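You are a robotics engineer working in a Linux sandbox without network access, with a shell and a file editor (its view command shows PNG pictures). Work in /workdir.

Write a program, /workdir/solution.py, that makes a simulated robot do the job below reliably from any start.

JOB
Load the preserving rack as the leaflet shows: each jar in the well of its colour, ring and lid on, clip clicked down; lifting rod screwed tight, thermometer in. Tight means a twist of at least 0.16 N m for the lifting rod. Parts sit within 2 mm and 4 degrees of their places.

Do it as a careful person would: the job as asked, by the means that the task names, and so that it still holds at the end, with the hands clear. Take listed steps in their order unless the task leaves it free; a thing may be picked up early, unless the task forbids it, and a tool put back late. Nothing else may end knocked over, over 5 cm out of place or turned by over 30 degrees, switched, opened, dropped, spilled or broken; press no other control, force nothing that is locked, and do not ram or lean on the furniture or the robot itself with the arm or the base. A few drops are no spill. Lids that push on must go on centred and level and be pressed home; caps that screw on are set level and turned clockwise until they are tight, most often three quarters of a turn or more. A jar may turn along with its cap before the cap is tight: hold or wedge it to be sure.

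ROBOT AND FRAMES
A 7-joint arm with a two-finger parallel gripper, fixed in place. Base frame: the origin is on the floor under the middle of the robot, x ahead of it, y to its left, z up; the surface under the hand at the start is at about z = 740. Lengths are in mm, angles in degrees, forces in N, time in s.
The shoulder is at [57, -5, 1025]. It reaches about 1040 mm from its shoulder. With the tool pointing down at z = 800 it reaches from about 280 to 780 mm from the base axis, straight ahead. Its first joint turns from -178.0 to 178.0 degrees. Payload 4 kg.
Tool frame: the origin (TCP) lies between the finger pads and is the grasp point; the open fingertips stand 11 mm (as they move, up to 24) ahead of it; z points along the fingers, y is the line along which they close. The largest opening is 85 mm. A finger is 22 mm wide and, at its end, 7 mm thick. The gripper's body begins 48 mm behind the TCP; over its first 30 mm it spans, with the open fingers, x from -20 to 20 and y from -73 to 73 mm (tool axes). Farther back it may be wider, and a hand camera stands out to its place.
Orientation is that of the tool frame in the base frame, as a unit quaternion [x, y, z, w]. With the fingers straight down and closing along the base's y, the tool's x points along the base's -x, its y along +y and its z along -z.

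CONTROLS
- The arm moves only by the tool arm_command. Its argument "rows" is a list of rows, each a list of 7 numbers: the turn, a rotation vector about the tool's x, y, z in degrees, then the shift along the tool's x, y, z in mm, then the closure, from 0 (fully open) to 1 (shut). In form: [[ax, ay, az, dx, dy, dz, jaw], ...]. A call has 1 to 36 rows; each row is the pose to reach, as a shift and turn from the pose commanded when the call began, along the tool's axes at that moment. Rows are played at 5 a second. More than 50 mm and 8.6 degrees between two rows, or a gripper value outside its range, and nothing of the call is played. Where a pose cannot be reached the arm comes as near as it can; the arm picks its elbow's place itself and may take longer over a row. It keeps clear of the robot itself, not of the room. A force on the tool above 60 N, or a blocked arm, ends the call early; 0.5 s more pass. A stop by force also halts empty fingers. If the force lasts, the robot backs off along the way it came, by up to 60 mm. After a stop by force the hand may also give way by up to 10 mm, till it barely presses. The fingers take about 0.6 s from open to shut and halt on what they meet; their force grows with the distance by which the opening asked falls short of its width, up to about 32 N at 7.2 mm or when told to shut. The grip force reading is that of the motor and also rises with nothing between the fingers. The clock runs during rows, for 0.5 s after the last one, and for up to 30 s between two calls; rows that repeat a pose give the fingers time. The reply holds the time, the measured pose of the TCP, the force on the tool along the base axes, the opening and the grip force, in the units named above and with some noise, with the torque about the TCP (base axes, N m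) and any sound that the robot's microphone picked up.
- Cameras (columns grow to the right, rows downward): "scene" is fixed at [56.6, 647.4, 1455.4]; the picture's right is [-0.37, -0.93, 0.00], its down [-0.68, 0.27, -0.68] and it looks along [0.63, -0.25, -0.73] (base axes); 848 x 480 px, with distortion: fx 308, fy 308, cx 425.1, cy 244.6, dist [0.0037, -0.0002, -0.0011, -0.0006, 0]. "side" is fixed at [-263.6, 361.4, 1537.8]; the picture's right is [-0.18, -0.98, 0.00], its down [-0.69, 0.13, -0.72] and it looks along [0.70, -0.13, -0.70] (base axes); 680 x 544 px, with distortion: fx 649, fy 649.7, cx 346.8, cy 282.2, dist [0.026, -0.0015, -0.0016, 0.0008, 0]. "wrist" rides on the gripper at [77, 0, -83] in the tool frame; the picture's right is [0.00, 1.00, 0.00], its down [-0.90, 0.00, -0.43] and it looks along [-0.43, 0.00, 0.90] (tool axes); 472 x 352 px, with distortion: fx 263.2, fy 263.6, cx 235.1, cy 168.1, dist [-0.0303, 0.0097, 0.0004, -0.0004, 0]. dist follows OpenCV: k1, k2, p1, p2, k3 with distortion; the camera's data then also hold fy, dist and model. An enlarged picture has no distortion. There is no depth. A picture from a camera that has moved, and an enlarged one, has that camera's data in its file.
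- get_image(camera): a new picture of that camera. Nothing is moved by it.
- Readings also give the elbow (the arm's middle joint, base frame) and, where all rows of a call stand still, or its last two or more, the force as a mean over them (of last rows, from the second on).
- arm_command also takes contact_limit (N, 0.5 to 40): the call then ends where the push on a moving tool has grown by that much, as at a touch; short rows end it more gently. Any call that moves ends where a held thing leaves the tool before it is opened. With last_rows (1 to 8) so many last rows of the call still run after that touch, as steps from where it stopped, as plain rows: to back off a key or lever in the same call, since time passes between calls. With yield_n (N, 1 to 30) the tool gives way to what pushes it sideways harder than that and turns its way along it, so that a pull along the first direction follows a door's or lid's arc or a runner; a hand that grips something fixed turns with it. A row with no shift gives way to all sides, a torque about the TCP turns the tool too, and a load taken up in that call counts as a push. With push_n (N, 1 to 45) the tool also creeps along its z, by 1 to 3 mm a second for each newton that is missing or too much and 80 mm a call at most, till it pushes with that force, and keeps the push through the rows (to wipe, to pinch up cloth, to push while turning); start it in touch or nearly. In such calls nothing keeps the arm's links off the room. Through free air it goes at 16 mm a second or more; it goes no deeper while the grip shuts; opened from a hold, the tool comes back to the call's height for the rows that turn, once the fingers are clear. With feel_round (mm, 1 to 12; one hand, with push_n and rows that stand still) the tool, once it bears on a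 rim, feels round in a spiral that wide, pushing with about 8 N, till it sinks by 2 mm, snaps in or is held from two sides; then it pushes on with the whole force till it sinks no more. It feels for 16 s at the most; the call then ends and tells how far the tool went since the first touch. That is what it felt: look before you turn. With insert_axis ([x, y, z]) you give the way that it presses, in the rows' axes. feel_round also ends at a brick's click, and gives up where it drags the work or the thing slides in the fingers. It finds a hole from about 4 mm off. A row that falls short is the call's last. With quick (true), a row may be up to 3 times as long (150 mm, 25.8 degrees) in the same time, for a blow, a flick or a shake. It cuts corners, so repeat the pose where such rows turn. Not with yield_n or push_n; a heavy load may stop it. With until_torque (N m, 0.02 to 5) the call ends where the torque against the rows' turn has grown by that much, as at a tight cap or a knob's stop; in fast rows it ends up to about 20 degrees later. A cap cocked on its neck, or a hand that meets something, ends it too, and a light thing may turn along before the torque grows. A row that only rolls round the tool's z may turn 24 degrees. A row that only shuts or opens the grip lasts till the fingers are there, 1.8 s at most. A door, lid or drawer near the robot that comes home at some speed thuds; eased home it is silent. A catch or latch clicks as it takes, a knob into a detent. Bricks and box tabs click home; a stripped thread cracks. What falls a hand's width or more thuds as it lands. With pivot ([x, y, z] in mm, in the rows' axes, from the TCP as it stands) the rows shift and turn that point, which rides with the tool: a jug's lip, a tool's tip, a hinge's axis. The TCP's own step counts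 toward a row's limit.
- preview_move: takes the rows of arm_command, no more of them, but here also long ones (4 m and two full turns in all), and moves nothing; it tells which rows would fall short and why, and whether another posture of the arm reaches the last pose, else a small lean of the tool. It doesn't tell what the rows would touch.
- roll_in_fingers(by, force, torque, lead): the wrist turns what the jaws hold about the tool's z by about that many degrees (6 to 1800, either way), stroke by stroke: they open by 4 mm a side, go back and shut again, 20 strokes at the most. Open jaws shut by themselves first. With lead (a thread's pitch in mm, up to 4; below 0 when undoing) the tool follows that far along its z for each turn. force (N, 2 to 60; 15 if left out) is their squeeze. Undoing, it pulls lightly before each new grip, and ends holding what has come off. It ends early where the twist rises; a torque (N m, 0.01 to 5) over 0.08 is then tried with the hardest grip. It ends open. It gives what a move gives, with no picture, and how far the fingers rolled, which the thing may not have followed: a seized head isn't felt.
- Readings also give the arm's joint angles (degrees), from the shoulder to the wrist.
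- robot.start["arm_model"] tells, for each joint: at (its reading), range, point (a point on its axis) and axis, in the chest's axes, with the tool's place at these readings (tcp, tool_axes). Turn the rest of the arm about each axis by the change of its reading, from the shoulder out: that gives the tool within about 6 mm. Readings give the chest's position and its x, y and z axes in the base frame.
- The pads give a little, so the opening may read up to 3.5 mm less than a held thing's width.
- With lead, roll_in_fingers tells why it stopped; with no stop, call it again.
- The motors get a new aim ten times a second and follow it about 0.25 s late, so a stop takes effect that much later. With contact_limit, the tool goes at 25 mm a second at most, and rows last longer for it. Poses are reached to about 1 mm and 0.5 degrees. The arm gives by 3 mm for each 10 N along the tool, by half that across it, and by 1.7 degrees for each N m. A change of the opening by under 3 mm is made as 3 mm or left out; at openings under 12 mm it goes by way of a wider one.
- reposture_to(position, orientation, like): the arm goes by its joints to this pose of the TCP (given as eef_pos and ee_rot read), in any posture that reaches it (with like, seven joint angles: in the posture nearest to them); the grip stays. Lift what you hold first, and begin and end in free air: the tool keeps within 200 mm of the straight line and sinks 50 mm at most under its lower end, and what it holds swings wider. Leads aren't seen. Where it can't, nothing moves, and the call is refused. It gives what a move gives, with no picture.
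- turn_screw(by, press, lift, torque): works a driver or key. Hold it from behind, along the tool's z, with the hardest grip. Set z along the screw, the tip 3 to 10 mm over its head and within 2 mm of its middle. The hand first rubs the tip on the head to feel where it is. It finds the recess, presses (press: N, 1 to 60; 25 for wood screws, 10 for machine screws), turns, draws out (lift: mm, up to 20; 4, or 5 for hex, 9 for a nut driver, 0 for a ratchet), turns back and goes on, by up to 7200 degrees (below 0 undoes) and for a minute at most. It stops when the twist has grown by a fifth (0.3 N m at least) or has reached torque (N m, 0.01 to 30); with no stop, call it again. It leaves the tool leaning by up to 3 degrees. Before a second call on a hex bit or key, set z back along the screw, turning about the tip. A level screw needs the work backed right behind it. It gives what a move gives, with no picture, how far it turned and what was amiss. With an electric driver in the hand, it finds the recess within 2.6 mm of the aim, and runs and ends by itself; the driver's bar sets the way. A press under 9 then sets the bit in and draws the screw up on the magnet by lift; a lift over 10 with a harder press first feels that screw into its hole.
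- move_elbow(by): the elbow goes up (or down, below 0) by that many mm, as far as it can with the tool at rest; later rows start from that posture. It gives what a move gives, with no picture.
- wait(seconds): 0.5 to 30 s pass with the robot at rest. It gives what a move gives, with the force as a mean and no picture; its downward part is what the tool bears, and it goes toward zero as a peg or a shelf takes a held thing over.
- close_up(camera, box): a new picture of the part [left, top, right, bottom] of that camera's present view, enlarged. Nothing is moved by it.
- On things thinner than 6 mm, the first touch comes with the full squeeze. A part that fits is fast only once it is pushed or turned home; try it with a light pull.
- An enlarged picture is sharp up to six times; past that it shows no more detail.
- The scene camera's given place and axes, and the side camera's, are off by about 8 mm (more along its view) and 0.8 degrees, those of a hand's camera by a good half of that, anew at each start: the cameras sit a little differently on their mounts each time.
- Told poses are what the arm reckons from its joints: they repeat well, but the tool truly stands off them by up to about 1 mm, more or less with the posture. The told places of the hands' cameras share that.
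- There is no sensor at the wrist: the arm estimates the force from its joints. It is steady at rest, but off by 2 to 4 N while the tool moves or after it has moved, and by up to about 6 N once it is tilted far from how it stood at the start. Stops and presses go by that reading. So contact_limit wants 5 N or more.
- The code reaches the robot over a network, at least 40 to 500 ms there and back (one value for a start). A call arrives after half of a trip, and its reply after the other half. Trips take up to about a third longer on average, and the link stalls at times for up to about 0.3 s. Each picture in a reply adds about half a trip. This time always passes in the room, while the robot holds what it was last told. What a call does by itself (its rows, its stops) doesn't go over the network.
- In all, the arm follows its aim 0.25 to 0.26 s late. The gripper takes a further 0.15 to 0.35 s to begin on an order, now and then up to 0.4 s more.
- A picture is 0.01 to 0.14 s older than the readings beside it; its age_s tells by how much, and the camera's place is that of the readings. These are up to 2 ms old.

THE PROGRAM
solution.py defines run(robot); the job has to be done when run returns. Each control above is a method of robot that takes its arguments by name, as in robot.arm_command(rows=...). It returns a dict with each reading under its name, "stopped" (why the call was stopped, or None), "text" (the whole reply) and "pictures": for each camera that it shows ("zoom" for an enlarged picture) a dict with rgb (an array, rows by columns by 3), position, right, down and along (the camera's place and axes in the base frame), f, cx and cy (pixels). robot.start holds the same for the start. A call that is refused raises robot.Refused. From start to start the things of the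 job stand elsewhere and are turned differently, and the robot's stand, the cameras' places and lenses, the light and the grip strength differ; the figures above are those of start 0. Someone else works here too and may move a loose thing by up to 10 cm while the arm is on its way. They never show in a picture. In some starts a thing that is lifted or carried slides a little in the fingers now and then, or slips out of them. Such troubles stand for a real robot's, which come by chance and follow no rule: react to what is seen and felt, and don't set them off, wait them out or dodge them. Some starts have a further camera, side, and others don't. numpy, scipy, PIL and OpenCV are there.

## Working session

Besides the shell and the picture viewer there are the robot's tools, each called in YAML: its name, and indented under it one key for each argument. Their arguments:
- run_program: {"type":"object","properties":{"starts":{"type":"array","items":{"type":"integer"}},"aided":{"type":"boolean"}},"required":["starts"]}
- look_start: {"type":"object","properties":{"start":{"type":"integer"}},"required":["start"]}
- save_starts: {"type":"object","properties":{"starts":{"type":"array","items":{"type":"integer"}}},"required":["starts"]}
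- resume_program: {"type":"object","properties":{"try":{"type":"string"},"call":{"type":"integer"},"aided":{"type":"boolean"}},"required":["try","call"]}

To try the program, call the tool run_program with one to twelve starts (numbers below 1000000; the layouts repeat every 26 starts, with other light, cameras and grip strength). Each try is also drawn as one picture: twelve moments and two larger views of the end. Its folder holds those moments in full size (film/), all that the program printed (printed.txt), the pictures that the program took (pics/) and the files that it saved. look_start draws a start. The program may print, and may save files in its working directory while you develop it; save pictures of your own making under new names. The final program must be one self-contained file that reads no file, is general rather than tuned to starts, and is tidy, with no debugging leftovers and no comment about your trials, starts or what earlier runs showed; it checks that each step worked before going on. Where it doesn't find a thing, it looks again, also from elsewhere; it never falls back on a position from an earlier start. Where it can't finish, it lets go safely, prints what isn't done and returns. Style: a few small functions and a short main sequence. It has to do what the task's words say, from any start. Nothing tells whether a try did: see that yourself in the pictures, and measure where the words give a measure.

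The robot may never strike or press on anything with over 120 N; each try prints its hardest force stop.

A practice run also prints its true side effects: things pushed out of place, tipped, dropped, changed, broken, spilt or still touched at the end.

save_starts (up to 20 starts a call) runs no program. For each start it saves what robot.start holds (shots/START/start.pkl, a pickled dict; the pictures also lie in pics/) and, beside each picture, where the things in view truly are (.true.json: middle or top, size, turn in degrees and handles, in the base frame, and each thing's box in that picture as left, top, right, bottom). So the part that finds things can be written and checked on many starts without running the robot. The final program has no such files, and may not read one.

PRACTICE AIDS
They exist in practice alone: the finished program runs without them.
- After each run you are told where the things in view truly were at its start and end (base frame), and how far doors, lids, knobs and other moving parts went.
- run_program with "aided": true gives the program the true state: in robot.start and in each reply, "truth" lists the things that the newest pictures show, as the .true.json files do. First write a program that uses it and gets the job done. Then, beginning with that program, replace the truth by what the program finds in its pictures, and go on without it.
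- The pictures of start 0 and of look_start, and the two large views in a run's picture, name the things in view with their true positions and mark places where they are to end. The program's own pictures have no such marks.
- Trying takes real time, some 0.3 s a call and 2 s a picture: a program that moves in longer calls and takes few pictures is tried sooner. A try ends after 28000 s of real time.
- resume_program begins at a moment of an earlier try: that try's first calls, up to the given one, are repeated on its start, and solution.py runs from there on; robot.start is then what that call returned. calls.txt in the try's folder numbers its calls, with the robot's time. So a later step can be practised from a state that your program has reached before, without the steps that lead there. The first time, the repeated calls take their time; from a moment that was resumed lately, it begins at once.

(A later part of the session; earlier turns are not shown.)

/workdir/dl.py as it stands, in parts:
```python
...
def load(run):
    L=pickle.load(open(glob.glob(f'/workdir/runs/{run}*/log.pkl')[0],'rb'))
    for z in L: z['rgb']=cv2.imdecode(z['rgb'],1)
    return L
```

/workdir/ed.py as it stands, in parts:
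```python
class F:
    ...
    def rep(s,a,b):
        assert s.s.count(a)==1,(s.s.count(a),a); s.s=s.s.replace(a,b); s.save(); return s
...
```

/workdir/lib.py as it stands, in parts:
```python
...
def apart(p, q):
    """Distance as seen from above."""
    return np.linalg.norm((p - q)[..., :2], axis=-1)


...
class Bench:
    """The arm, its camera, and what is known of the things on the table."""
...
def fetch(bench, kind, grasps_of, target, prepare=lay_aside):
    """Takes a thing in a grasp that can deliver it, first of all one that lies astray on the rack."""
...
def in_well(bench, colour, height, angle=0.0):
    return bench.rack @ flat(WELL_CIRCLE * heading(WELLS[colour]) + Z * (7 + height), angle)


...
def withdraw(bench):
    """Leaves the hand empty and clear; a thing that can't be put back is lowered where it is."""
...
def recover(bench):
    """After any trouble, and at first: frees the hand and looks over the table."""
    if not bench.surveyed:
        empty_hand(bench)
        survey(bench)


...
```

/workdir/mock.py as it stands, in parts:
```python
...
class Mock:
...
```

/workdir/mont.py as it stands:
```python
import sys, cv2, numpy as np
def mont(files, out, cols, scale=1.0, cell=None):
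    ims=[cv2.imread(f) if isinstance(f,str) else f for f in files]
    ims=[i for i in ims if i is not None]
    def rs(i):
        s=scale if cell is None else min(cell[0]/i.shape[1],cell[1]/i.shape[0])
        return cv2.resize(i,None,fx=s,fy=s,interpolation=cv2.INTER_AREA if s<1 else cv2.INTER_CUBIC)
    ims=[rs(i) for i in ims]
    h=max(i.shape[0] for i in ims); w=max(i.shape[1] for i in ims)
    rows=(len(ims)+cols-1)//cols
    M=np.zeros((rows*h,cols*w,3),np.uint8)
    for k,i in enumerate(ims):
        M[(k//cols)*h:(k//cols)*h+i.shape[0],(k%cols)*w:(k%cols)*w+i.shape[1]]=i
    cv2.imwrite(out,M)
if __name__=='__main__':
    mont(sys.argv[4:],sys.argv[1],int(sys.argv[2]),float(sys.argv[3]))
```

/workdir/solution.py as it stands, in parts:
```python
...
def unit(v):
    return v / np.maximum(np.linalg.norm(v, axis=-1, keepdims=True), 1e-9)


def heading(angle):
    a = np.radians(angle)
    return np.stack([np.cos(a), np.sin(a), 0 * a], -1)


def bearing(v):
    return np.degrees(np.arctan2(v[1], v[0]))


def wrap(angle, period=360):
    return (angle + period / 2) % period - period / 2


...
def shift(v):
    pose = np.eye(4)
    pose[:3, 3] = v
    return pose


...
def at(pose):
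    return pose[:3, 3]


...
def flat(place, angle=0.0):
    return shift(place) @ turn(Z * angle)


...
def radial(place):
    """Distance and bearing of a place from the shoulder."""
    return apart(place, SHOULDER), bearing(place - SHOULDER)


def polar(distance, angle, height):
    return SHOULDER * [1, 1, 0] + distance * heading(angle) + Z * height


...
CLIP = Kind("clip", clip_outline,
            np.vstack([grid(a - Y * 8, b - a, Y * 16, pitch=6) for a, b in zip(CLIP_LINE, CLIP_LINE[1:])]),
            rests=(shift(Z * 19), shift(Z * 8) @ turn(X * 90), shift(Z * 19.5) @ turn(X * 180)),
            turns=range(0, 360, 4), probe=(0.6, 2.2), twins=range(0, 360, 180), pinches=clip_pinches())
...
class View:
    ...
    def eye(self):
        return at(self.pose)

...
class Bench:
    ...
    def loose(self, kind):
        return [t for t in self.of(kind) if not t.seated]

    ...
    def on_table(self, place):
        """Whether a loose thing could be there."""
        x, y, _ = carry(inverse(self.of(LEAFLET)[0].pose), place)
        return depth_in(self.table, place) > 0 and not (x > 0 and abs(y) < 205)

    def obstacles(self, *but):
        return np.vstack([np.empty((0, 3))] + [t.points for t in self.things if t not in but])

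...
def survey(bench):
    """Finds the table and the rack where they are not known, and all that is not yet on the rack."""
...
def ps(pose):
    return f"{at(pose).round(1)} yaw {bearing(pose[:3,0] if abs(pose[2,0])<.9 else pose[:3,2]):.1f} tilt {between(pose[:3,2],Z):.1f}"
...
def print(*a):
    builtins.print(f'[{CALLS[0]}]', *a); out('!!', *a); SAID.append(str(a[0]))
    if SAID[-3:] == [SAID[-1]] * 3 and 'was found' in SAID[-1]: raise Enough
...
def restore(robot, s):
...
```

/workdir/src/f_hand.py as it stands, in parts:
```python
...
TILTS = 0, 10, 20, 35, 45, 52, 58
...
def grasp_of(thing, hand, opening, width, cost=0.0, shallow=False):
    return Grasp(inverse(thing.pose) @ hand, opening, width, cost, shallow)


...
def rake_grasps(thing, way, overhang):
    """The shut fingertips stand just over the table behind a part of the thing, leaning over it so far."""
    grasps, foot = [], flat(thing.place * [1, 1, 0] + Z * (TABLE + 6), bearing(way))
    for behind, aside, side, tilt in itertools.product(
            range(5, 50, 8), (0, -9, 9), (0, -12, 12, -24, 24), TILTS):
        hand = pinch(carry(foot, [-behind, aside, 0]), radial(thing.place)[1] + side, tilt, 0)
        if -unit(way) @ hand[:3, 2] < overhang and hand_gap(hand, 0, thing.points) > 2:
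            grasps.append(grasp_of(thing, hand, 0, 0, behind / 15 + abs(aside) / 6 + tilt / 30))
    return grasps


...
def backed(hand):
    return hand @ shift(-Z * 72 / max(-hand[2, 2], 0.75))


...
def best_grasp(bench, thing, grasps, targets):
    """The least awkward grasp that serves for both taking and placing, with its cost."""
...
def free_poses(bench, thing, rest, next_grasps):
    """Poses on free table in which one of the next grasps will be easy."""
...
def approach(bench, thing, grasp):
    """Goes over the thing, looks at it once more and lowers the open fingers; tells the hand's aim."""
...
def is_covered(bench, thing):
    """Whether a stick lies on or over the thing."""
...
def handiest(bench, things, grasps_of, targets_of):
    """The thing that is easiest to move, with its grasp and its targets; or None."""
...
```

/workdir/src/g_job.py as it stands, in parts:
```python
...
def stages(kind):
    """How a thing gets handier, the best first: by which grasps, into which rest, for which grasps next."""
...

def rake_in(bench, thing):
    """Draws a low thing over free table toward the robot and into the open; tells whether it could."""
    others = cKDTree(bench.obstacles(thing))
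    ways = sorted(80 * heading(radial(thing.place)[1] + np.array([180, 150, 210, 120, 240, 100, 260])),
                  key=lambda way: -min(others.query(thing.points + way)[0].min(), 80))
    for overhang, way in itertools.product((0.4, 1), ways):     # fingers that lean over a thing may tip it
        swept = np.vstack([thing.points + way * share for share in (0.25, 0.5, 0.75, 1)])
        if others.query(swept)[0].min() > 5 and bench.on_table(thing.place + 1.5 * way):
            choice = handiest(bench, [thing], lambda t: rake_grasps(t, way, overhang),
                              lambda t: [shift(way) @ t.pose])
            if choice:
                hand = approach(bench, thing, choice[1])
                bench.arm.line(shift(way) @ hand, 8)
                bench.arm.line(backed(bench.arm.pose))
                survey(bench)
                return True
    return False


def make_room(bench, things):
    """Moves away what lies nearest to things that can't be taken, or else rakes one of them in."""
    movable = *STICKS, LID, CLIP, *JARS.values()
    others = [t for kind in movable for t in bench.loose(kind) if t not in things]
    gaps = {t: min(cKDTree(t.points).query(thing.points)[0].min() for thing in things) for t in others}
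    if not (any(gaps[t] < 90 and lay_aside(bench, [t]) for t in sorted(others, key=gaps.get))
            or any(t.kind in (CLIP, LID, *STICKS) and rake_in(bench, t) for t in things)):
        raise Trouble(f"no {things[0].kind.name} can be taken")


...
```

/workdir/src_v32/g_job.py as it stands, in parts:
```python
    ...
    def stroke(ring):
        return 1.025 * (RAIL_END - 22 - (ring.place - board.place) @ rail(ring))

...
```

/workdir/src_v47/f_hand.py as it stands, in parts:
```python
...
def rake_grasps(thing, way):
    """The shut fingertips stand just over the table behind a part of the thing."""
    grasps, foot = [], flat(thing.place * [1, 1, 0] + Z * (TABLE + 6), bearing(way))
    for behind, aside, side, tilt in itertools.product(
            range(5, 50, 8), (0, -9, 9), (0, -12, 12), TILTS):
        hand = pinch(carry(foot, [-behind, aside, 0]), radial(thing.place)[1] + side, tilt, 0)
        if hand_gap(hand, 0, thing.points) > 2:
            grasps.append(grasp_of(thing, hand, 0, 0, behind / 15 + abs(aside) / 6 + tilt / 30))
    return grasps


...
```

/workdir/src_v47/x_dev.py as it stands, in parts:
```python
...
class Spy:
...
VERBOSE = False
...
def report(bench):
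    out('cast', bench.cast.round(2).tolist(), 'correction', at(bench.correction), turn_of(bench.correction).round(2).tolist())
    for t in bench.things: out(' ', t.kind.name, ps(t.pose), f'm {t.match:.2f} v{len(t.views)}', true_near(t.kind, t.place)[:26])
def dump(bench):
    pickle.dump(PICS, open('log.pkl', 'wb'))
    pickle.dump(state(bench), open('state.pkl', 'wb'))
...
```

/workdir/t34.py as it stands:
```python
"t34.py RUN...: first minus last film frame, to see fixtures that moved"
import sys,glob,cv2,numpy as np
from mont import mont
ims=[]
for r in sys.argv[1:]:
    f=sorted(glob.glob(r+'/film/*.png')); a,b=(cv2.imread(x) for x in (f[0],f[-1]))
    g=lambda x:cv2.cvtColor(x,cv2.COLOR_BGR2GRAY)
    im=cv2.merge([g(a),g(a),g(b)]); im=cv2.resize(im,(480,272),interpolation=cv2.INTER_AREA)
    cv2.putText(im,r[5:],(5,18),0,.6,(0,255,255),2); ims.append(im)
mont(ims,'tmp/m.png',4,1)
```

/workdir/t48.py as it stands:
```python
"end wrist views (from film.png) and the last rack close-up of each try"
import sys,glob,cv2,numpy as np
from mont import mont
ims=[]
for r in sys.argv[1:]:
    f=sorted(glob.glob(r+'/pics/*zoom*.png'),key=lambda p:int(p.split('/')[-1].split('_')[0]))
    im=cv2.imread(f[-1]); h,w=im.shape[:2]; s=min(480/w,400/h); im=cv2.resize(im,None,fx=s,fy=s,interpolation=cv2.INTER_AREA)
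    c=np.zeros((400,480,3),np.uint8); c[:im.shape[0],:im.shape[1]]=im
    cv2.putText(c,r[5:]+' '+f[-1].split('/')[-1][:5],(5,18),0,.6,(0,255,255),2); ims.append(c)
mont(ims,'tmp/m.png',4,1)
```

```bash
cd /workdir && cp src_v47/f_hand.py src_v47/g_job.py src/ && cat > /tmp/e2.py <<'EOF'
from ed import F
F('f_hand.py').rep('''    """The shut fingertips stand just over the table behind a part of the thing."""
''','''    """The shut fingertips stand just over the table behind the thing. If they lean over it, it may tip."""
''')
F('f_hand.py').rep('''range(5, 50, 8), (0, -9, 9), (0, -12, 12), TILTS):''','''range(5, 58, 8), (0, -9, 9), (0, -12, 12, -24, 24), TILTS):''')
F('f_hand.py').rep('''            grasps.append(grasp_of(thing, hand, 0, 0, behind / 15 + abs(aside) / 6 + tilt / 30))
''','''            lean = min(unit(way) @ hand[:3, 2], 0)
            grasps.append(grasp_of(thing, hand, 0, 0, behind / 15 + abs(aside) / 6 + 20 * lean ** 2))
''')
s=open('src/g_job.py').read(); a=s.index('def rake_in'); b=s.index('def make_room')
s=s[:a]+'''def rake_in(bench, thing):
    """Pushes a low thing over free table toward the robot and into the open; tells whether it could."""
    others, strokes = cKDTree(bench.obstacles(thing)), []
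    for way in 80 * heading(radial(thing.place)[1] + np.arange(100, 261, 20)):
        room = [others.query(thing.points + way * share)[0].min() for share in (0.25, 0.5, 0.75, 1)]
        cost, grasp = best_grasp(bench, thing, rake_grasps(thing, way), [shift(way) @ thing.pose])
        if grasp and min(room) > 5 and bench.on_table(thing.place + 1.5 * way):
            strokes.append((cost + radial(thing.place + way)[0] / 15 - min(room[-1], 80) / 6, way, grasp))
    if not strokes or is_covered(bench, thing):
        return False
    _, way, grasp = min(strokes, key=lambda stroke: stroke[0])
    bench.arm.line(shift(way) @ approach(bench, thing, grasp), 8)
    bench.arm.line(backed(bench.arm.pose))
    survey(bench)
    return True


'''+s[b:]
open('src/g_job.py','w').write(s)
EOF
PYTHONPATH=/workdir python /tmp/e2.py; python dev.py; cat > t57.py <<'EOF'
"chains of rakes from odd places, on paper"
import sys,pickle,glob,mock,time,numpy as np, solution as S
from solution import *
s=pickle.load(open('runs/042_start82/states.pkl','rb'))
st=s[15]; m=mock.Mock(4,S); b=S.restore(m,st)
clip=b.loose(CLIP)[0]
class Stop(Exception): pass
def appr(bench,thing,grasp): b.g=thing.pose@grasp.pose; return np.eye(4)
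def line(goal,*a,**k): b.way=at(goal); raise Stop
S.approach=appr; b.arm.line=line
def takeable(t): return any(handiest(b,[t],g,lambda t:free_poses(b,t,r,n)) for g,r,n in stages(t.kind))
rng=np.random.default_rng(0)
poses=[clip.pose]+[flat([968+rng.normal()*3,316+rng.normal()*3,740],-175+rng.normal()*3)@CLIP.rests[1] for _ in range(4)]+[flat(polar(rng.uniform(930,975),rng.uniform(-12,20),740),rng.uniform(0,360))@CLIP.rests[rng.integers(3)] for _ in range(14)]
for pose in poses:
  clip.pose=pose; o=ps(pose)
  if cKDTree(b.obstacles(clip)).query(clip.points)[0].min()<10: continue
  for k in range(5):
    if takeable(clip): o+=' TAKE'; break
    try: rake_in(b,clip); o+=' STUCK'; break
    except Stop: o+=f' | way {wrap(bearing(b.way)-radial(clip.place)[1]-180):.0f} lean {unit(b.way)@b.g[:3,2]:.2f}'; clip.pose=shift(b.way*.8)@clip.pose
  print(o)
EOF
time python t57.py
```

```text
[624] [968.5 316.1 748. ] yaw -175.1 tilt 90.0 | way 80 lean -0.30 TAKE
[624] [968.4 315.6 748. ] yaw -173.1 tilt 90.0 | way 80 lean -0.30 TAKE
[624] [968.3 314.4 748. ] yaw -173.9 tilt 90.0 | way 80 lean -0.30 TAKE
[624] [971.9 318.8 748. ] yaw -177.1 tilt 90.0 | way 80 lean -0.30 TAKE
[624] [964.2 314.1 748. ] yaw -174.9 tilt 90.0 | way 80 lean -0.30 TAKE
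[624] [1011.  -183.6  759.5] yaw -97.3 tilt 180.0 TAKE
[624] [1024.7   89.9  759. ] yaw 107.9 tilt 0.0 TAKE
[624] [ 991.3 -182.6  759. ] yaw 44.7 tilt 0.0 | way -80 lean 0.21 | way 80 lean 0.19 TAKE
[624] [1010.5  128.4  759.5] yaw 138.1 tilt 180.0 TAKE
[624] [979.6 323.6 759.5] yaw -113.2 tilt 180.0 | way 80 lean -0.30 TAKE
[624] [1021.     7.5  748. ] yaw 48.6 tilt 90.0 TAKE
[624] [1019.1   80.7  748. ] yaw 111.7 tilt 90.0 TAKE
[624] [983.1 298.  748. ] yaw 128.8 tilt 90.0 TAKE
[624] [1015.3  -28.4  748. ] yaw -146.1 tilt 90.0 TAKE
[624] [968.7 269.  748. ] yaw 81.8 tilt 90.0 TAKE
[624] [1005.4 -155.   748. ] yaw -60.2 tilt 90.0 TAKE
[624] [964.1 260.1 759.5] yaw 21.1 tilt 180.0 TAKE
[624] [ 997.7 -118.3  759.5] yaw 162.1 tilt 180.0 TAKE
[624] [ 985.1 -168.7  759.5] yaw 145.6 tilt 180.0 TAKE
real	0m35.558s
user	0m35.561s
sys	0m0.196s
```

```bash
cd /workdir && cat > /tmp/e3.py <<'EOF'
from ed import F
F('f_hand.py').rep('''            lean = min(unit(way) @ hand[:3, 2], 0)
            grasps.append(grasp_of(thing, hand, 0, 0, behind / 15 + abs(aside) / 6 + 20 * lean ** 2))
''','''            cost = behind / 15 + abs(aside) / 6 + tilt / 30 + 20 * min(unit(way) @ hand[:3, 2], 0) ** 2
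            grasps.append(grasp_of(thing, hand, 0, 0, cost))
''')
EOF
PYTHONPATH=/workdir python /tmp/e3.py; cat > src/x_t3.py <<'EOF'
def run(robot):
    global VERBOSE
    bench = Bench(Spy(robot)); arm = bench.arm
    try:
        recover(bench); report(bench)
        others = [c.place for c in sorted(bench.loose(CLIP), key=lambda c: -radial(c.place)[0])[1:]]
        _loose = Bench.loose
        Bench.loose = lambda s, k: [t for t in _loose(s, k) if k is not CLIP or all(apart(t.place, p) > 20 for p in others)]
        _survey = survey
        def sv(b):
            _survey(b)
            for c in b.loose(CLIP): print('clip now', ps(c.pose), round(c.match, 2))
        globals()['survey'] = sv
        for k in range(4):
            try:
                recover(bench); fetch(bench, CLIP, hump_grasps, in_well(bench, 'yellow', 63, 90)); print('HELD by the hump'); break
            except Trouble as e:
                print('trouble', e); bench.surveyed = False
        withdraw(bench)
    except Exception: print(traceback.format_exc())
    dump(bench)
EOF
./mk.sh src/x_dev.py src/x_t3.py; python -c "import solution"
```

```text
(no output)
```

run_program:
  starts: [4,30,56,82,108,134,160,186]
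  aided: true

```text
start 4: the program ran to its end; ended at 476 s after 324 calls; force stops 0; side effects: none; picture: runs/048_start4/film.png
truly, at the start (base frame, mm): preserving rack middle [530.0, 247.0, 766.0], turned -45.0 degrees; green baby food jar middle [337.0, 200.0, 772.0], turned 13.0 degrees; rubber sealing ring middle [389.0, 486.0, 756.0], turned 44.0 degrees; glass jar lid middle [670.0, 60.0, 746.0], turned -119.0 degrees; orange baby food jar middle [294.0, 351.0, 772.0], turned 77.0 degrees; rubber sealing ring middle [455.0, 417.0, 756.0], turned 44.0 degrees; glass jar lid middle [577.0, -110.0, 746.0], turned -109.0 degrees; yellow baby food jar middle [187.0, 517.0, 772.0], turned 160.0 degrees; rubber sealing ring middle [451.0, 545.0, 756.0], turned 44.0 degrees; glass jar lid middle [570.0, 41.0, 746.0], turned 119.0 degrees; purple baby food jar middle [300.0, 537.0, 772.0], turned -131.0 degrees; rubber sealing ring middle [517.0, 477.0, 756.0], turned 44.0 degrees; glass jar lid middle [691.0, -47.0, 746.0], turned 152.0 degrees; preserving thermometer middle [636.0, 127.0, 752.0], turned 133.0 degrees; spring clip middle [742.0, 96.0, 748.0], turned -34.0 degrees; spring clip middle [739.0, 234.0, 748.0], turned 161.0 degrees
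truly, at the end (base frame, mm): preserving rack middle [530.0, 247.0, 766.0], turned -45.0 degrees; green baby food jar middle [337.0, 200.0, 772.0], turned 13.0 degrees; rubber sealing ring middle [389.0, 486.0, 756.0], turned 44.0 degrees; glass jar lid middle [670.0, 60.0, 746.0], turned -119.0 degrees; orange baby food jar middle [294.0, 351.0, 772.0], turned 77.0 degrees; rubber sealing ring middle [455.0, 417.0, 756.0], turned 44.0 degrees; glass jar lid middle [577.0, -110.0, 746.0], turned -109.0 degrees; yellow baby food jar middle [187.0, 517.0, 772.0], turned 160.0 degrees; rubber sealing ring middle [451.0, 545.0, 756.0], turned 44.0 degrees; glass jar lid middle [570.0, 41.0, 746.0], turned 119.0 degrees; purple baby food jar middle [300.0, 537.0, 772.0], turned -131.0 degrees; rubber sealing ring middle [517.0, 477.0, 756.0], turned 44.0 degrees; glass jar lid middle [691.0, -47.0, 746.0], turned 152.0 degrees; preserving thermometer middle [636.0, 127.0, 752.0], turned 133.0 degrees; spring clip middle [742.0, 96.0, 748.0], turned -34.0 degrees; spring clip middle [739.0, 234.0, 748.0], turned 161.0 degrees
[270] clip now [987.9 247.  748. ] yaw -159.9 tilt 90.0 0.97
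[313] HELD by the hump

start 30: the program ran to its end; ended at 573 s after 422 calls; force stops 0; side effects: none; picture: runs/048_start30/film.png
truly, at the start (base frame, mm): preserving rack middle [530.0, 247.0, 766.0], turned -45.0 degrees; green baby food jar middle [337.0, 200.0, 772.0], turned 13.0 degrees; rubber sealing ring middle [389.0, 486.0, 756.0], turned 44.0 degrees; glass jar lid middle [670.0, 60.0, 746.0], turned -119.0 degrees; orange baby food jar middle [294.0, 351.0, 772.0], turned 77.0 degrees; rubber sealing ring middle [455.0, 417.0, 756.0], turned 44.0 degrees; glass jar lid middle [577.0, -110.0, 746.0], turned -109.0 degrees; yellow baby food jar middle [187.0, 517.0, 772.0], turned 160.0 degrees; rubber sealing ring middle [451.0, 545.0, 756.0], turned 44.0 degrees; glass jar lid middle [570.0, 41.0, 746.0], turned 119.0 degrees; purple baby food jar middle [300.0, 537.0, 772.0], turned -131.0 degrees; rubber sealing ring middle [517.0, 477.0, 756.0], turned 44.0 degrees; glass jar lid middle [691.0, -47.0, 746.0], turned 152.0 degrees; preserving thermometer middle [636.0, 127.0, 752.0], turned 133.0 degrees; spring clip middle [742.0, 96.0, 748.0], turned -34.0 degrees; spring clip middle [739.0, 234.0, 748.0], turned 161.0 degrees
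truly, at the end (base frame, mm): preserving rack middle [530.0, 247.0, 766.0], turned -45.0 degrees; green baby food jar middle [337.0, 200.0, 772.0], turned 13.0 degrees; rubber sealing ring middle [389.0, 486.0, 756.0], turned 44.0 degrees; glass jar lid middle [670.0, 60.0, 746.0], turned -119.0 degrees; orange baby food jar middle [294.0, 351.0, 772.0], turned 77.0 degrees; rubber sealing ring middle [455.0, 417.0, 756.0], turned 44.0 degrees; glass jar lid middle [577.0, -110.0, 746.0], turned -109.0 degrees; yellow baby food jar middle [187.0, 517.0, 772.0], turned 160.0 degrees; rubber sealing ring middle [451.0, 545.0, 756.0], turned 44.0 degrees; glass jar lid middle [570.0, 41.0, 746.0], turned 119.0 degrees; purple baby food jar middle [300.0, 537.0, 772.0], turned -131.0 degrees; rubber sealing ring middle [517.0, 477.0, 756.0], turned 44.0 degrees; glass jar lid middle [691.0, -47.0, 746.0], turned 152.0 degrees; preserving thermometer middle [636.0, 127.0, 752.0], turned 133.0 degrees; spring clip middle [742.0, 96.0, 748.0], turned -34.0 degrees; spring clip middle [739.0, 234.0, 748.0], turned 161.0 degrees
[369] clip now [975.3 242.7 748. ] yaw -175.6 tilt 90.0 0.97
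[411] HELD by the hump

start 56: the program ran to its end; ended at 384 s after 319 calls; force stops 0; side effects: none; picture: runs/048_start56/film.png
truly, at the start (base frame, mm): preserving rack middle [530.0, 247.0, 766.0], turned -45.0 degrees; green baby food jar middle [337.0, 200.0, 772.0], turned 13.0 degrees; rubber sealing ring middle [389.0, 486.0, 756.0], turned 44.0 degrees; glass jar lid middle [670.0, 60.0, 746.0], turned -119.0 degrees; orange baby food jar middle [294.0, 351.0, 772.0], turned 77.0 degrees; rubber sealing ring middle [455.0, 417.0, 756.0], turned 44.0 degrees; glass jar lid middle [577.0, -110.0, 746.0], turned -109.0 degrees; yellow baby food jar middle [187.0, 517.0, 772.0], turned 160.0 degrees; rubber sealing ring middle [451.0, 545.0, 756.0], turned 44.0 degrees; glass jar lid middle [570.0, 41.0, 746.0], turned 119.0 degrees; purple baby food jar middle [300.0, 537.0, 772.0], turned -131.0 degrees; rubber sealing ring middle [517.0, 477.0, 756.0], turned 44.0 degrees; glass jar lid middle [691.0, -47.0, 746.0], turned 152.0 degrees; preserving thermometer middle [636.0, 127.0, 752.0], turned 133.0 degrees; spring clip middle [742.0, 96.0, 748.0], turned -34.0 degrees; spring clip middle [739.0, 234.0, 748.0], turned 161.0 degrees
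truly, at the end (base frame, mm): preserving rack middle [530.0, 247.0, 766.0], turned -45.0 degrees; green baby food jar middle [337.0, 200.0, 772.0], turned 13.0 degrees; rubber sealing ring middle [389.0, 486.0, 756.0], turned 44.0 degrees; glass jar lid middle [670.0, 60.0, 746.0], turned -119.0 degrees; orange baby food jar middle [294.0, 351.0, 772.0], turned 77.0 degrees; rubber sealing ring middle [455.0, 417.0, 756.0], turned 44.0 degrees; glass jar lid middle [577.0, -110.0, 746.0], turned -109.0 degrees; yellow baby food jar middle [187.0, 517.0, 772.0], turned 160.0 degrees; rubber sealing ring middle [451.0, 545.0, 756.0], turned 44.0 degrees; glass jar lid middle [570.0, 41.0, 746.0], turned 119.0 degrees; purple baby food jar middle [300.0, 537.0, 772.0], turned -131.0 degrees; rubber sealing ring middle [517.0, 477.0, 756.0], turned 44.0 degrees; glass jar lid middle [691.0, -47.0, 746.0], turned 152.0 degrees; preserving thermometer middle [636.0, 127.0, 752.0], turned 133.0 degrees; spring clip middle [742.0, 96.0, 748.0], turned -34.0 degrees; spring clip middle [739.0, 234.0, 748.0], turned 161.0 degrees
[266] clip now [975.7 244.7 748. ] yaw -175.2 tilt 90.0 1.0
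[308] HELD by the hump

start 82: the program ran to its end; ended at 416 s after 323 calls; force stops 0; side effects: none; picture: runs/048_start82/film.png
truly, at the start (base frame, mm): preserving rack middle [530.0, 247.0, 766.0], turned -45.0 degrees; green baby food jar middle [337.0, 200.0, 772.0], turned 13.0 degrees; rubber sealing ring middle [389.0, 486.0, 756.0], turned 44.0 degrees; glass jar lid middle [670.0, 60.0, 746.0], turned -119.0 degrees; orange baby food jar middle [294.0, 351.0, 772.0], turned 77.0 degrees; rubber sealing ring middle [455.0, 417.0, 756.0], turned 44.0 degrees; glass jar lid middle [577.0, -110.0, 746.0], turned -109.0 degrees; yellow baby food jar middle [187.0, 517.0, 772.0], turned 160.0 degrees; rubber sealing ring middle [451.0, 545.0, 756.0], turned 44.0 degrees; glass jar lid middle [570.0, 41.0, 746.0], turned 119.0 degrees; purple baby food jar middle [300.0, 537.0, 772.0], turned -131.0 degrees; rubber sealing ring middle [517.0, 477.0, 756.0], turned 44.0 degrees; glass jar lid middle [691.0, -47.0, 746.0], turned 152.0 degrees; preserving thermometer middle [636.0, 127.0, 752.0], turned 133.0 degrees; spring clip middle [742.0, 96.0, 748.0], turned -34.0 degrees; spring clip middle [739.0, 234.0, 748.0], turned 161.0 degrees
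truly, at the end (base frame, mm): preserving rack middle [530.0, 247.0, 766.0], turned -45.0 degrees; green baby food jar middle [337.0, 200.0, 772.0], turned 13.0 degrees; rubber sealing ring middle [389.0, 486.0, 756.0], turned 44.0 degrees; glass jar lid middle [670.0, 60.0, 746.0], turned -119.0 degrees; orange baby food jar middle [294.0, 351.0, 772.0], turned 77.0 degrees; rubber sealing ring middle [455.0, 417.0, 756.0], turned 44.0 degrees; glass jar lid middle [577.0, -110.0, 746.0], turned -109.0 degrees; yellow baby food jar middle [187.0, 517.0, 772.0], turned 160.0 degrees; rubber sealing ring middle [451.0, 545.0, 756.0], turned 44.0 degrees; glass jar lid middle [570.0, 41.0, 746.0], turned 119.0 degrees; purple baby food jar middle [300.0, 537.0, 772.0], turned -131.0 degrees; rubber sealing ring middle [517.0, 477.0, 756.0], turned 44.0 degrees; glass jar lid middle [691.0, -47.0, 746.0], turned 152.0 degrees; preserving thermometer middle [636.0, 127.0, 752.0], turned 133.0 degrees; spring clip middle [742.0, 96.0, 748.0], turned -34.0 degrees; spring clip middle [739.0, 234.0, 748.0], turned 161.0 degrees
[270] clip now [981.2 246.9 748. ] yaw -167.0 tilt 90.0 0.97
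[312] HELD by the hump

start 108: the program ran to its end; ended at 451 s after 319 calls; force stops 0; side effects: none; picture: runs/048_start108/film.png
truly, at the start (base frame, mm): preserving rack middle [530.0, 247.0, 766.0], turned -45.0 degrees; green baby food jar middle [337.0, 200.0, 772.0], turned 13.0 degrees; rubber sealing ring middle [389.0, 486.0, 756.0], turned 44.0 degrees; glass jar lid middle [670.0, 60.0, 746.0], turned -119.0 degrees; orange baby food jar middle [294.0, 351.0, 772.0], turned 77.0 degrees; rubber sealing ring middle [455.0, 417.0, 756.0], turned 44.0 degrees; glass jar lid middle [577.0, -110.0, 746.0], turned -109.0 degrees; yellow baby food jar middle [187.0, 517.0, 772.0], turned 160.0 degrees; rubber sealing ring middle [451.0, 545.0, 756.0], turned 44.0 degrees; glass jar lid middle [570.0, 41.0, 746.0], turned 119.0 degrees; purple baby food jar middle [300.0, 537.0, 772.0], turned -131.0 degrees; rubber sealing ring middle [517.0, 477.0, 756.0], turned 44.0 degrees; glass jar lid middle [691.0, -47.0, 746.0], turned 152.0 degrees; preserving thermometer middle [636.0, 127.0, 752.0], turned 133.0 degrees; spring clip middle [742.0, 96.0, 748.0], turned -34.0 degrees; spring clip middle [739.0, 234.0, 748.0], turned 161.0 degrees
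truly, at the end (base frame, mm): preserving rack middle [530.0, 247.0, 766.0], turned -45.0 degrees; green baby food jar middle [337.0, 200.0, 772.0], turned 13.0 degrees; rubber sealing ring middle [389.0, 486.0, 756.0], turned 44.0 degrees; glass jar lid middle [670.0, 60.0, 746.0], turned -119.0 degrees; orange baby food jar middle [294.0, 351.0, 772.0], turned 77.0 degrees; rubber sealing ring middle [455.0, 417.0, 756.0], turned 44.0 degrees; glass jar lid middle [577.0, -110.0, 746.0], turned -109.0 degrees; yellow baby food jar middle [187.0, 517.0, 772.0], turned 160.0 degrees; rubber sealing ring middle [451.0, 545.0, 756.0], turned 44.0 degrees; glass jar lid middle [570.0, 41.0, 746.0], turned 119.0 degrees; purple baby food jar middle [300.0, 537.0, 772.0], turned -131.0 degrees; rubber sealing ring middle [517.0, 477.0, 756.0], turned 44.0 degrees; glass jar lid middle [691.0, -47.0, 746.0], turned 152.0 degrees; preserving thermometer middle [636.0, 127.0, 752.0], turned 133.0 degrees; spring clip middle [742.0, 96.0, 748.0], turned -34.0 degrees; spring clip middle [739.0, 234.0, 748.0], turned 161.0 degrees
[266] clip now [977.8 244.6 748. ] yaw -172.6 tilt 90.0 0.99
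[308] HELD by the hump

start 134: the program ran to its end; ended at 522 s after 422 calls; force stops 0; side effects: none; picture: runs/048_start134/film.png
truly, at the start (base frame, mm): preserving rack middle [530.0, 247.0, 766.0], turned -45.0 degrees; green baby food jar middle [337.0, 200.0, 772.0], turned 13.0 degrees; rubber sealing ring middle [389.0, 486.0, 756.0], turned 44.0 degrees; glass jar lid middle [670.0, 60.0, 746.0], turned -119.0 degrees; orange baby food jar middle [294.0, 351.0, 772.0], turned 77.0 degrees; rubber sealing ring middle [455.0, 417.0, 756.0], turned 44.0 degrees; glass jar lid middle [577.0, -110.0, 746.0], turned -109.0 degrees; yellow baby food jar middle [187.0, 517.0, 772.0], turned 160.0 degrees; rubber sealing ring middle [451.0, 545.0, 756.0], turned 44.0 degrees; glass jar lid middle [570.0, 41.0, 746.0], turned 119.0 degrees; purple baby food jar middle [300.0, 537.0, 772.0], turned -131.0 degrees; rubber sealing ring middle [517.0, 477.0, 756.0], turned 44.0 degrees; glass jar lid middle [691.0, -47.0, 746.0], turned 152.0 degrees; preserving thermometer middle [636.0, 127.0, 752.0], turned 133.0 degrees; spring clip middle [742.0, 96.0, 748.0], turned -34.0 degrees; spring clip middle [739.0, 234.0, 748.0], turned 161.0 degrees
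truly, at the end (base frame, mm): preserving rack middle [530.0, 247.0, 766.0], turned -45.0 degrees; green baby food jar middle [337.0, 200.0, 772.0], turned 13.0 degrees; rubber sealing ring middle [389.0, 486.0, 756.0], turned 44.0 degrees; glass jar lid middle [670.0, 60.0, 746.0], turned -119.0 degrees; orange baby food jar middle [294.0, 351.0, 772.0], turned 77.0 degrees; rubber sealing ring middle [455.0, 417.0, 756.0], turned 44.0 degrees; glass jar lid middle [577.0, -110.0, 746.0], turned -109.0 degrees; yellow baby food jar middle [187.0, 517.0, 772.0], turned 160.0 degrees; rubber sealing ring middle [451.0, 545.0, 756.0], turned 44.0 degrees; glass jar lid middle [570.0, 41.0, 746.0], turned 119.0 degrees; purple baby food jar middle [300.0, 537.0, 772.0], turned -131.0 degrees; rubber sealing ring middle [517.0, 477.0, 756.0], turned 44.0 degrees; glass jar lid middle [691.0, -47.0, 746.0], turned 152.0 degrees; preserving thermometer middle [636.0, 127.0, 752.0], turned 133.0 degrees; spring clip middle [742.0, 96.0, 748.0], turned -34.0 degrees; spring clip middle [739.0, 234.0, 748.0], turned 161.0 degrees
[369] clip now [975.2 243.9 748. ] yaw -174.5 tilt 90.0 1.0
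[411] HELD by the hump

start 160: the program ran to its end; ended at 411 s after 319 calls; force stops 0; side effects: none; picture: runs/048_start160/film.png
truly, at the start (base frame, mm): preserving rack middle [530.0, 247.0, 766.0], turned -45.0 degrees; green baby food jar middle [337.0, 200.0, 772.0], turned 13.0 degrees; rubber sealing ring middle [389.0, 486.0, 756.0], turned 44.0 degrees; glass jar lid middle [670.0, 60.0, 746.0], turned -119.0 degrees; orange baby food jar middle [294.0, 351.0, 772.0], turned 77.0 degrees; rubber sealing ring middle [455.0, 417.0, 756.0], turned 44.0 degrees; glass jar lid middle [577.0, -110.0, 746.0], turned -109.0 degrees; yellow baby food jar middle [187.0, 517.0, 772.0], turned 160.0 degrees; rubber sealing ring middle [451.0, 545.0, 756.0], turned 44.0 degrees; glass jar lid middle [570.0, 41.0, 746.0], turned 119.0 degrees; purple baby food jar middle [300.0, 537.0, 772.0], turned -131.0 degrees; rubber sealing ring middle [517.0, 477.0, 756.0], turned 44.0 degrees; glass jar lid middle [691.0, -47.0, 746.0], turned 152.0 degrees; preserving thermometer middle [636.0, 127.0, 752.0], turned 133.0 degrees; spring clip middle [742.0, 96.0, 748.0], turned -34.0 degrees; spring clip middle [739.0, 234.0, 748.0], turned 161.0 degrees
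truly, at the end (base frame, mm): preserving rack middle [530.0, 247.0, 766.0], turned -45.0 degrees; green baby food jar middle [337.0, 200.0, 772.0], turned 13.0 degrees; rubber sealing ring middle [389.0, 486.0, 756.0], turned 44.0 degrees; glass jar lid middle [670.0, 60.0, 746.0], turned -119.0 degrees; orange baby food jar middle [294.0, 351.0, 772.0], turned 77.0 degrees; rubber sealing ring middle [455.0, 417.0, 756.0], turned 44.0 degrees; glass jar lid middle [577.0, -110.0, 746.0], turned -109.0 degrees; yellow baby food jar middle [187.0, 517.0, 772.0], turned 160.0 degrees; rubber sealing ring middle [451.0, 545.0, 756.0], turned 44.0 degrees; glass jar lid middle [570.0, 41.0, 746.0], turned 119.0 degrees; purple baby food jar middle [300.0, 537.0, 772.0], turned -131.0 degrees; rubber sealing ring middle [517.0, 477.0, 756.0], turned 44.0 degrees; glass jar lid middle [691.0, -47.0, 746.0], turned 152.0 degrees; preserving thermometer middle [636.0, 127.0, 752.0], turned 133.0 degrees; spring clip middle [742.0, 96.0, 748.0], turned -34.0 degrees; spring clip middle [739.0, 234.0, 748.0], turned 161.0 degrees
[266] clip now [978.7 245.5 748. ] yaw -173.9 tilt 90.0 1.0
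[308] HELD by the hump

start 186: the program ran to its end; ended at 393 s after 324 calls; force stops 0; side effects: none; picture: runs/048_start186/film.png
truly, at the start (base frame, mm): preserving rack middle [530.0, 247.0, 766.0], turned -45.0 degrees; green baby food jar middle [337.0, 200.0, 772.0], turned 13.0 degrees; rubber sealing ring middle [389.0, 486.0, 756.0], turned 44.0 degrees; glass jar lid middle [670.0, 60.0, 746.0], turned -119.0 degrees; orange baby food jar middle [294.0, 351.0, 772.0], turned 77.0 degrees; rubber sealing ring middle [455.0, 417.0, 756.0], turned 44.0 degrees; glass jar lid middle [577.0, -110.0, 746.0], turned -109.0 degrees; yellow baby food jar middle [187.0, 517.0, 772.0], turned 160.0 degrees; rubber sealing ring middle [451.0, 545.0, 756.0], turned 44.0 degrees; glass jar lid middle [570.0, 41.0, 746.0], turned 119.0 degrees; purple baby food jar middle [300.0, 537.0, 772.0], turned -131.0 degrees; rubber sealing ring middle [517.0, 477.0, 756.0], turned 44.0 degrees; glass jar lid middle [691.0, -47.0, 746.0], turned 152.0 degrees; preserving thermometer middle [636.0, 127.0, 752.0], turned 133.0 degrees; spring clip middle [742.0, 96.0, 748.0], turned -34.0 degrees; spring clip middle [739.0, 234.0, 748.0], turned 161.0 degrees
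truly, at the end (base frame, mm): preserving rack middle [530.0, 247.0, 766.0], turned -45.0 degrees; green baby food jar middle [337.0, 200.0, 772.0], turned 13.0 degrees; rubber sealing ring middle [389.0, 486.0, 756.0], turned 44.0 degrees; glass jar lid middle [670.0, 60.0, 746.0], turned -119.0 degrees; orange baby food jar middle [294.0, 351.0, 772.0], turned 77.0 degrees; rubber sealing ring middle [455.0, 417.0, 756.0], turned 44.0 degrees; glass jar lid middle [577.0, -110.0, 746.0], turned -109.0 degrees; yellow baby food jar middle [187.0, 517.0, 772.0], turned 160.0 degrees; rubber sealing ring middle [451.0, 545.0, 756.0], turned 44.0 degrees; glass jar lid middle [570.0, 41.0, 746.0], turned 119.0 degrees; purple baby food jar middle [300.0, 537.0, 772.0], turned -131.0 degrees; rubber sealing ring middle [517.0, 477.0, 756.0], turned 44.0 degrees; glass jar lid middle [691.0, -47.0, 746.0], turned 152.0 degrees; preserving thermometer middle [636.0, 127.0, 752.0], turned 133.0 degrees; spring clip middle [742.0, 96.0, 748.0], turned -34.0 degrees; spring clip middle [739.0, 234.0, 748.0], turned 161.0 degrees
[270] clip now [977.9 243.8 748. ] yaw -175.1 tilt 90.0 1.0
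[313] HELD by the hump
```

```bash
cd /workdir; python t34.py runs/047_start* | tail -14; python t48.py runs/047_start1{05,06,07,09,11,13,34,36,43,51,54}
```

```text
(no output)
```

View /workdir/tmp/m.png

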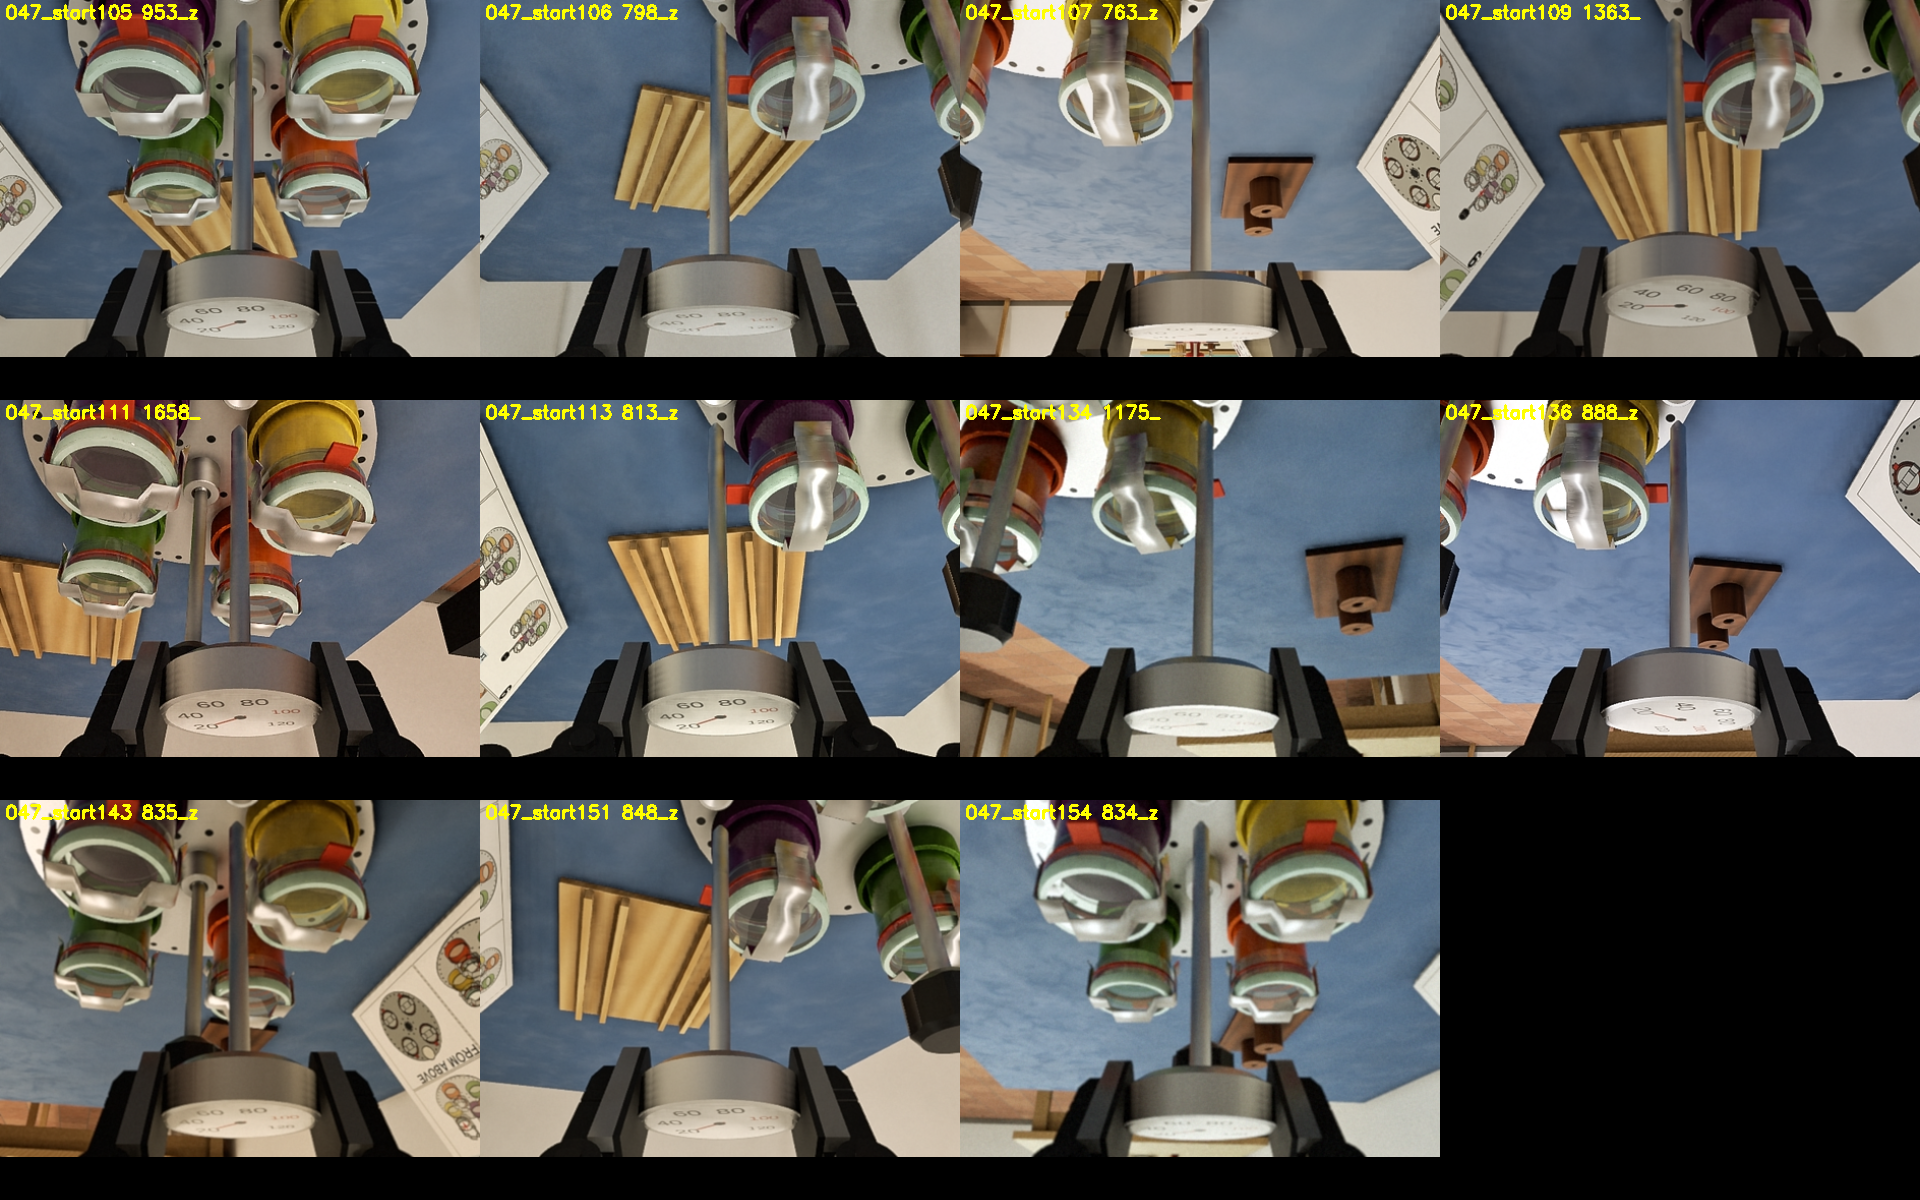

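```bash
cd /workdir && cat t48.py t34.py; sed -i 's/\[-1\]$/[-2]/' t48.py
```

```text
"end wrist views (from film.png) and the last rack close-up of each try"
import sys,glob,cv2,numpy as np
from mont import mont
ims=[]
for r in sys.argv[1:]:
    f=sorted(glob.glob(r+'/pics/*zoom*.png'),key=lambda p:int(p.split('/')[-1].split('_')[0]))
    im=cv2.imread(f[-1]); h,w=im.shape[:2]; s=min(480/w,400/h); im=cv2.resize(im,None,fx=s,fy=s,interpolation=cv2.INTER_AREA)
    c=np.zeros((400,480,3),np.uint8); c[:im.shape[0],:im.shape[1]]=im
    cv2.putText(c,r[5:]+' '+f[-1].split('/')[-1][:5],(5,18),0,.6,(0,255,255),2); ims.append(c)
mont(ims,'tmp/m.png',4,1)
"t34.py RUN...: first minus last film frame, to see fixtures that moved"
import sys,glob,cv2,numpy as np
from mont import mont
ims=[]
for r in sys.argv[1:]:
    f=sorted(glob.glob(r+'/film/*.png')); a,b=(cv2.imread(x) for x in (f[0],f[-1]))
    g=lambda x:cv2.cvtColor(x,cv2.COLOR_BGR2GRAY)
    im=cv2.merge([g(a),g(a),g(b)]); im=cv2.resize(im,(480,272),interpolation=cv2.INTER_AREA)
    cv2.putText(im,r[5:],(5,18),0,.6,(0,255,255),2); ims.append(im)
mont(ims,'tmp/m.png',4,1)
```

```bash
cd /workdir && sed -i 's/f\[-1\]/f[-2]/g' t48.py && python t34.py runs/047_start* && cp tmp/m.png tmp/m2.png && python t48.py runs/047_start1{05,06,07,09,11,13,34,36,43,51,54}; for d in runs/047_start*; do echo $d $(grep -c roll_in $d/calls.txt) $(tail -45 $d/calls.txt | awk '{printf "%s",substr($4,1,1)}'); done
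```

```text
runs/047_start105 3 aapaaaaaapawcaaaaaapaaaaawcpawcwcaaaaaaaaapar
runs/047_start106 3 aapaaaaaapawcaaaaaapaaaaawcpawcwcaaaaaaaaapar
runs/047_start107 3 aaarrraapawcaaaaaapaaaaawcpaawcwcaaaaaaaaapar
runs/047_start109 3 apaaaaaaapawcaaaaaapaaaaawcpawcwcaaaaaaaaapar
runs/047_start111 3 paaarrraapawcaaaaaapaaaaawcpawcwcaaaaaaaaapar
runs/047_start113 3 aapaaaaaapawcaaaaaapaaaaawcpawcwcaaaaaaaaapar
runs/047_start134 3 apaaaaaapawcaaaaaapaaaaawcpaawcwcaaaaaaaaapar
runs/047_start136 4 aapaaaaaapawcaaaaaapaaaaawcpawcwcaaaaaaaaapar
runs/047_start143 3 apaaaaaapawcaaaaaapaaaaawcpaawcwcaaaaaaaaapar
runs/047_start151 3 aapaaaaaapawcaaaaaapaaaaawcpawcwcaaaaaaaaapar
runs/047_start154 3 aaaapaaaaawcpaawcwcpaaaaawcpawcwcaaaaaaaaapar
runs/047_start160 0 cpawcpawcpawcpawcpawcpawcpawcpawcpawcpawcapar
```

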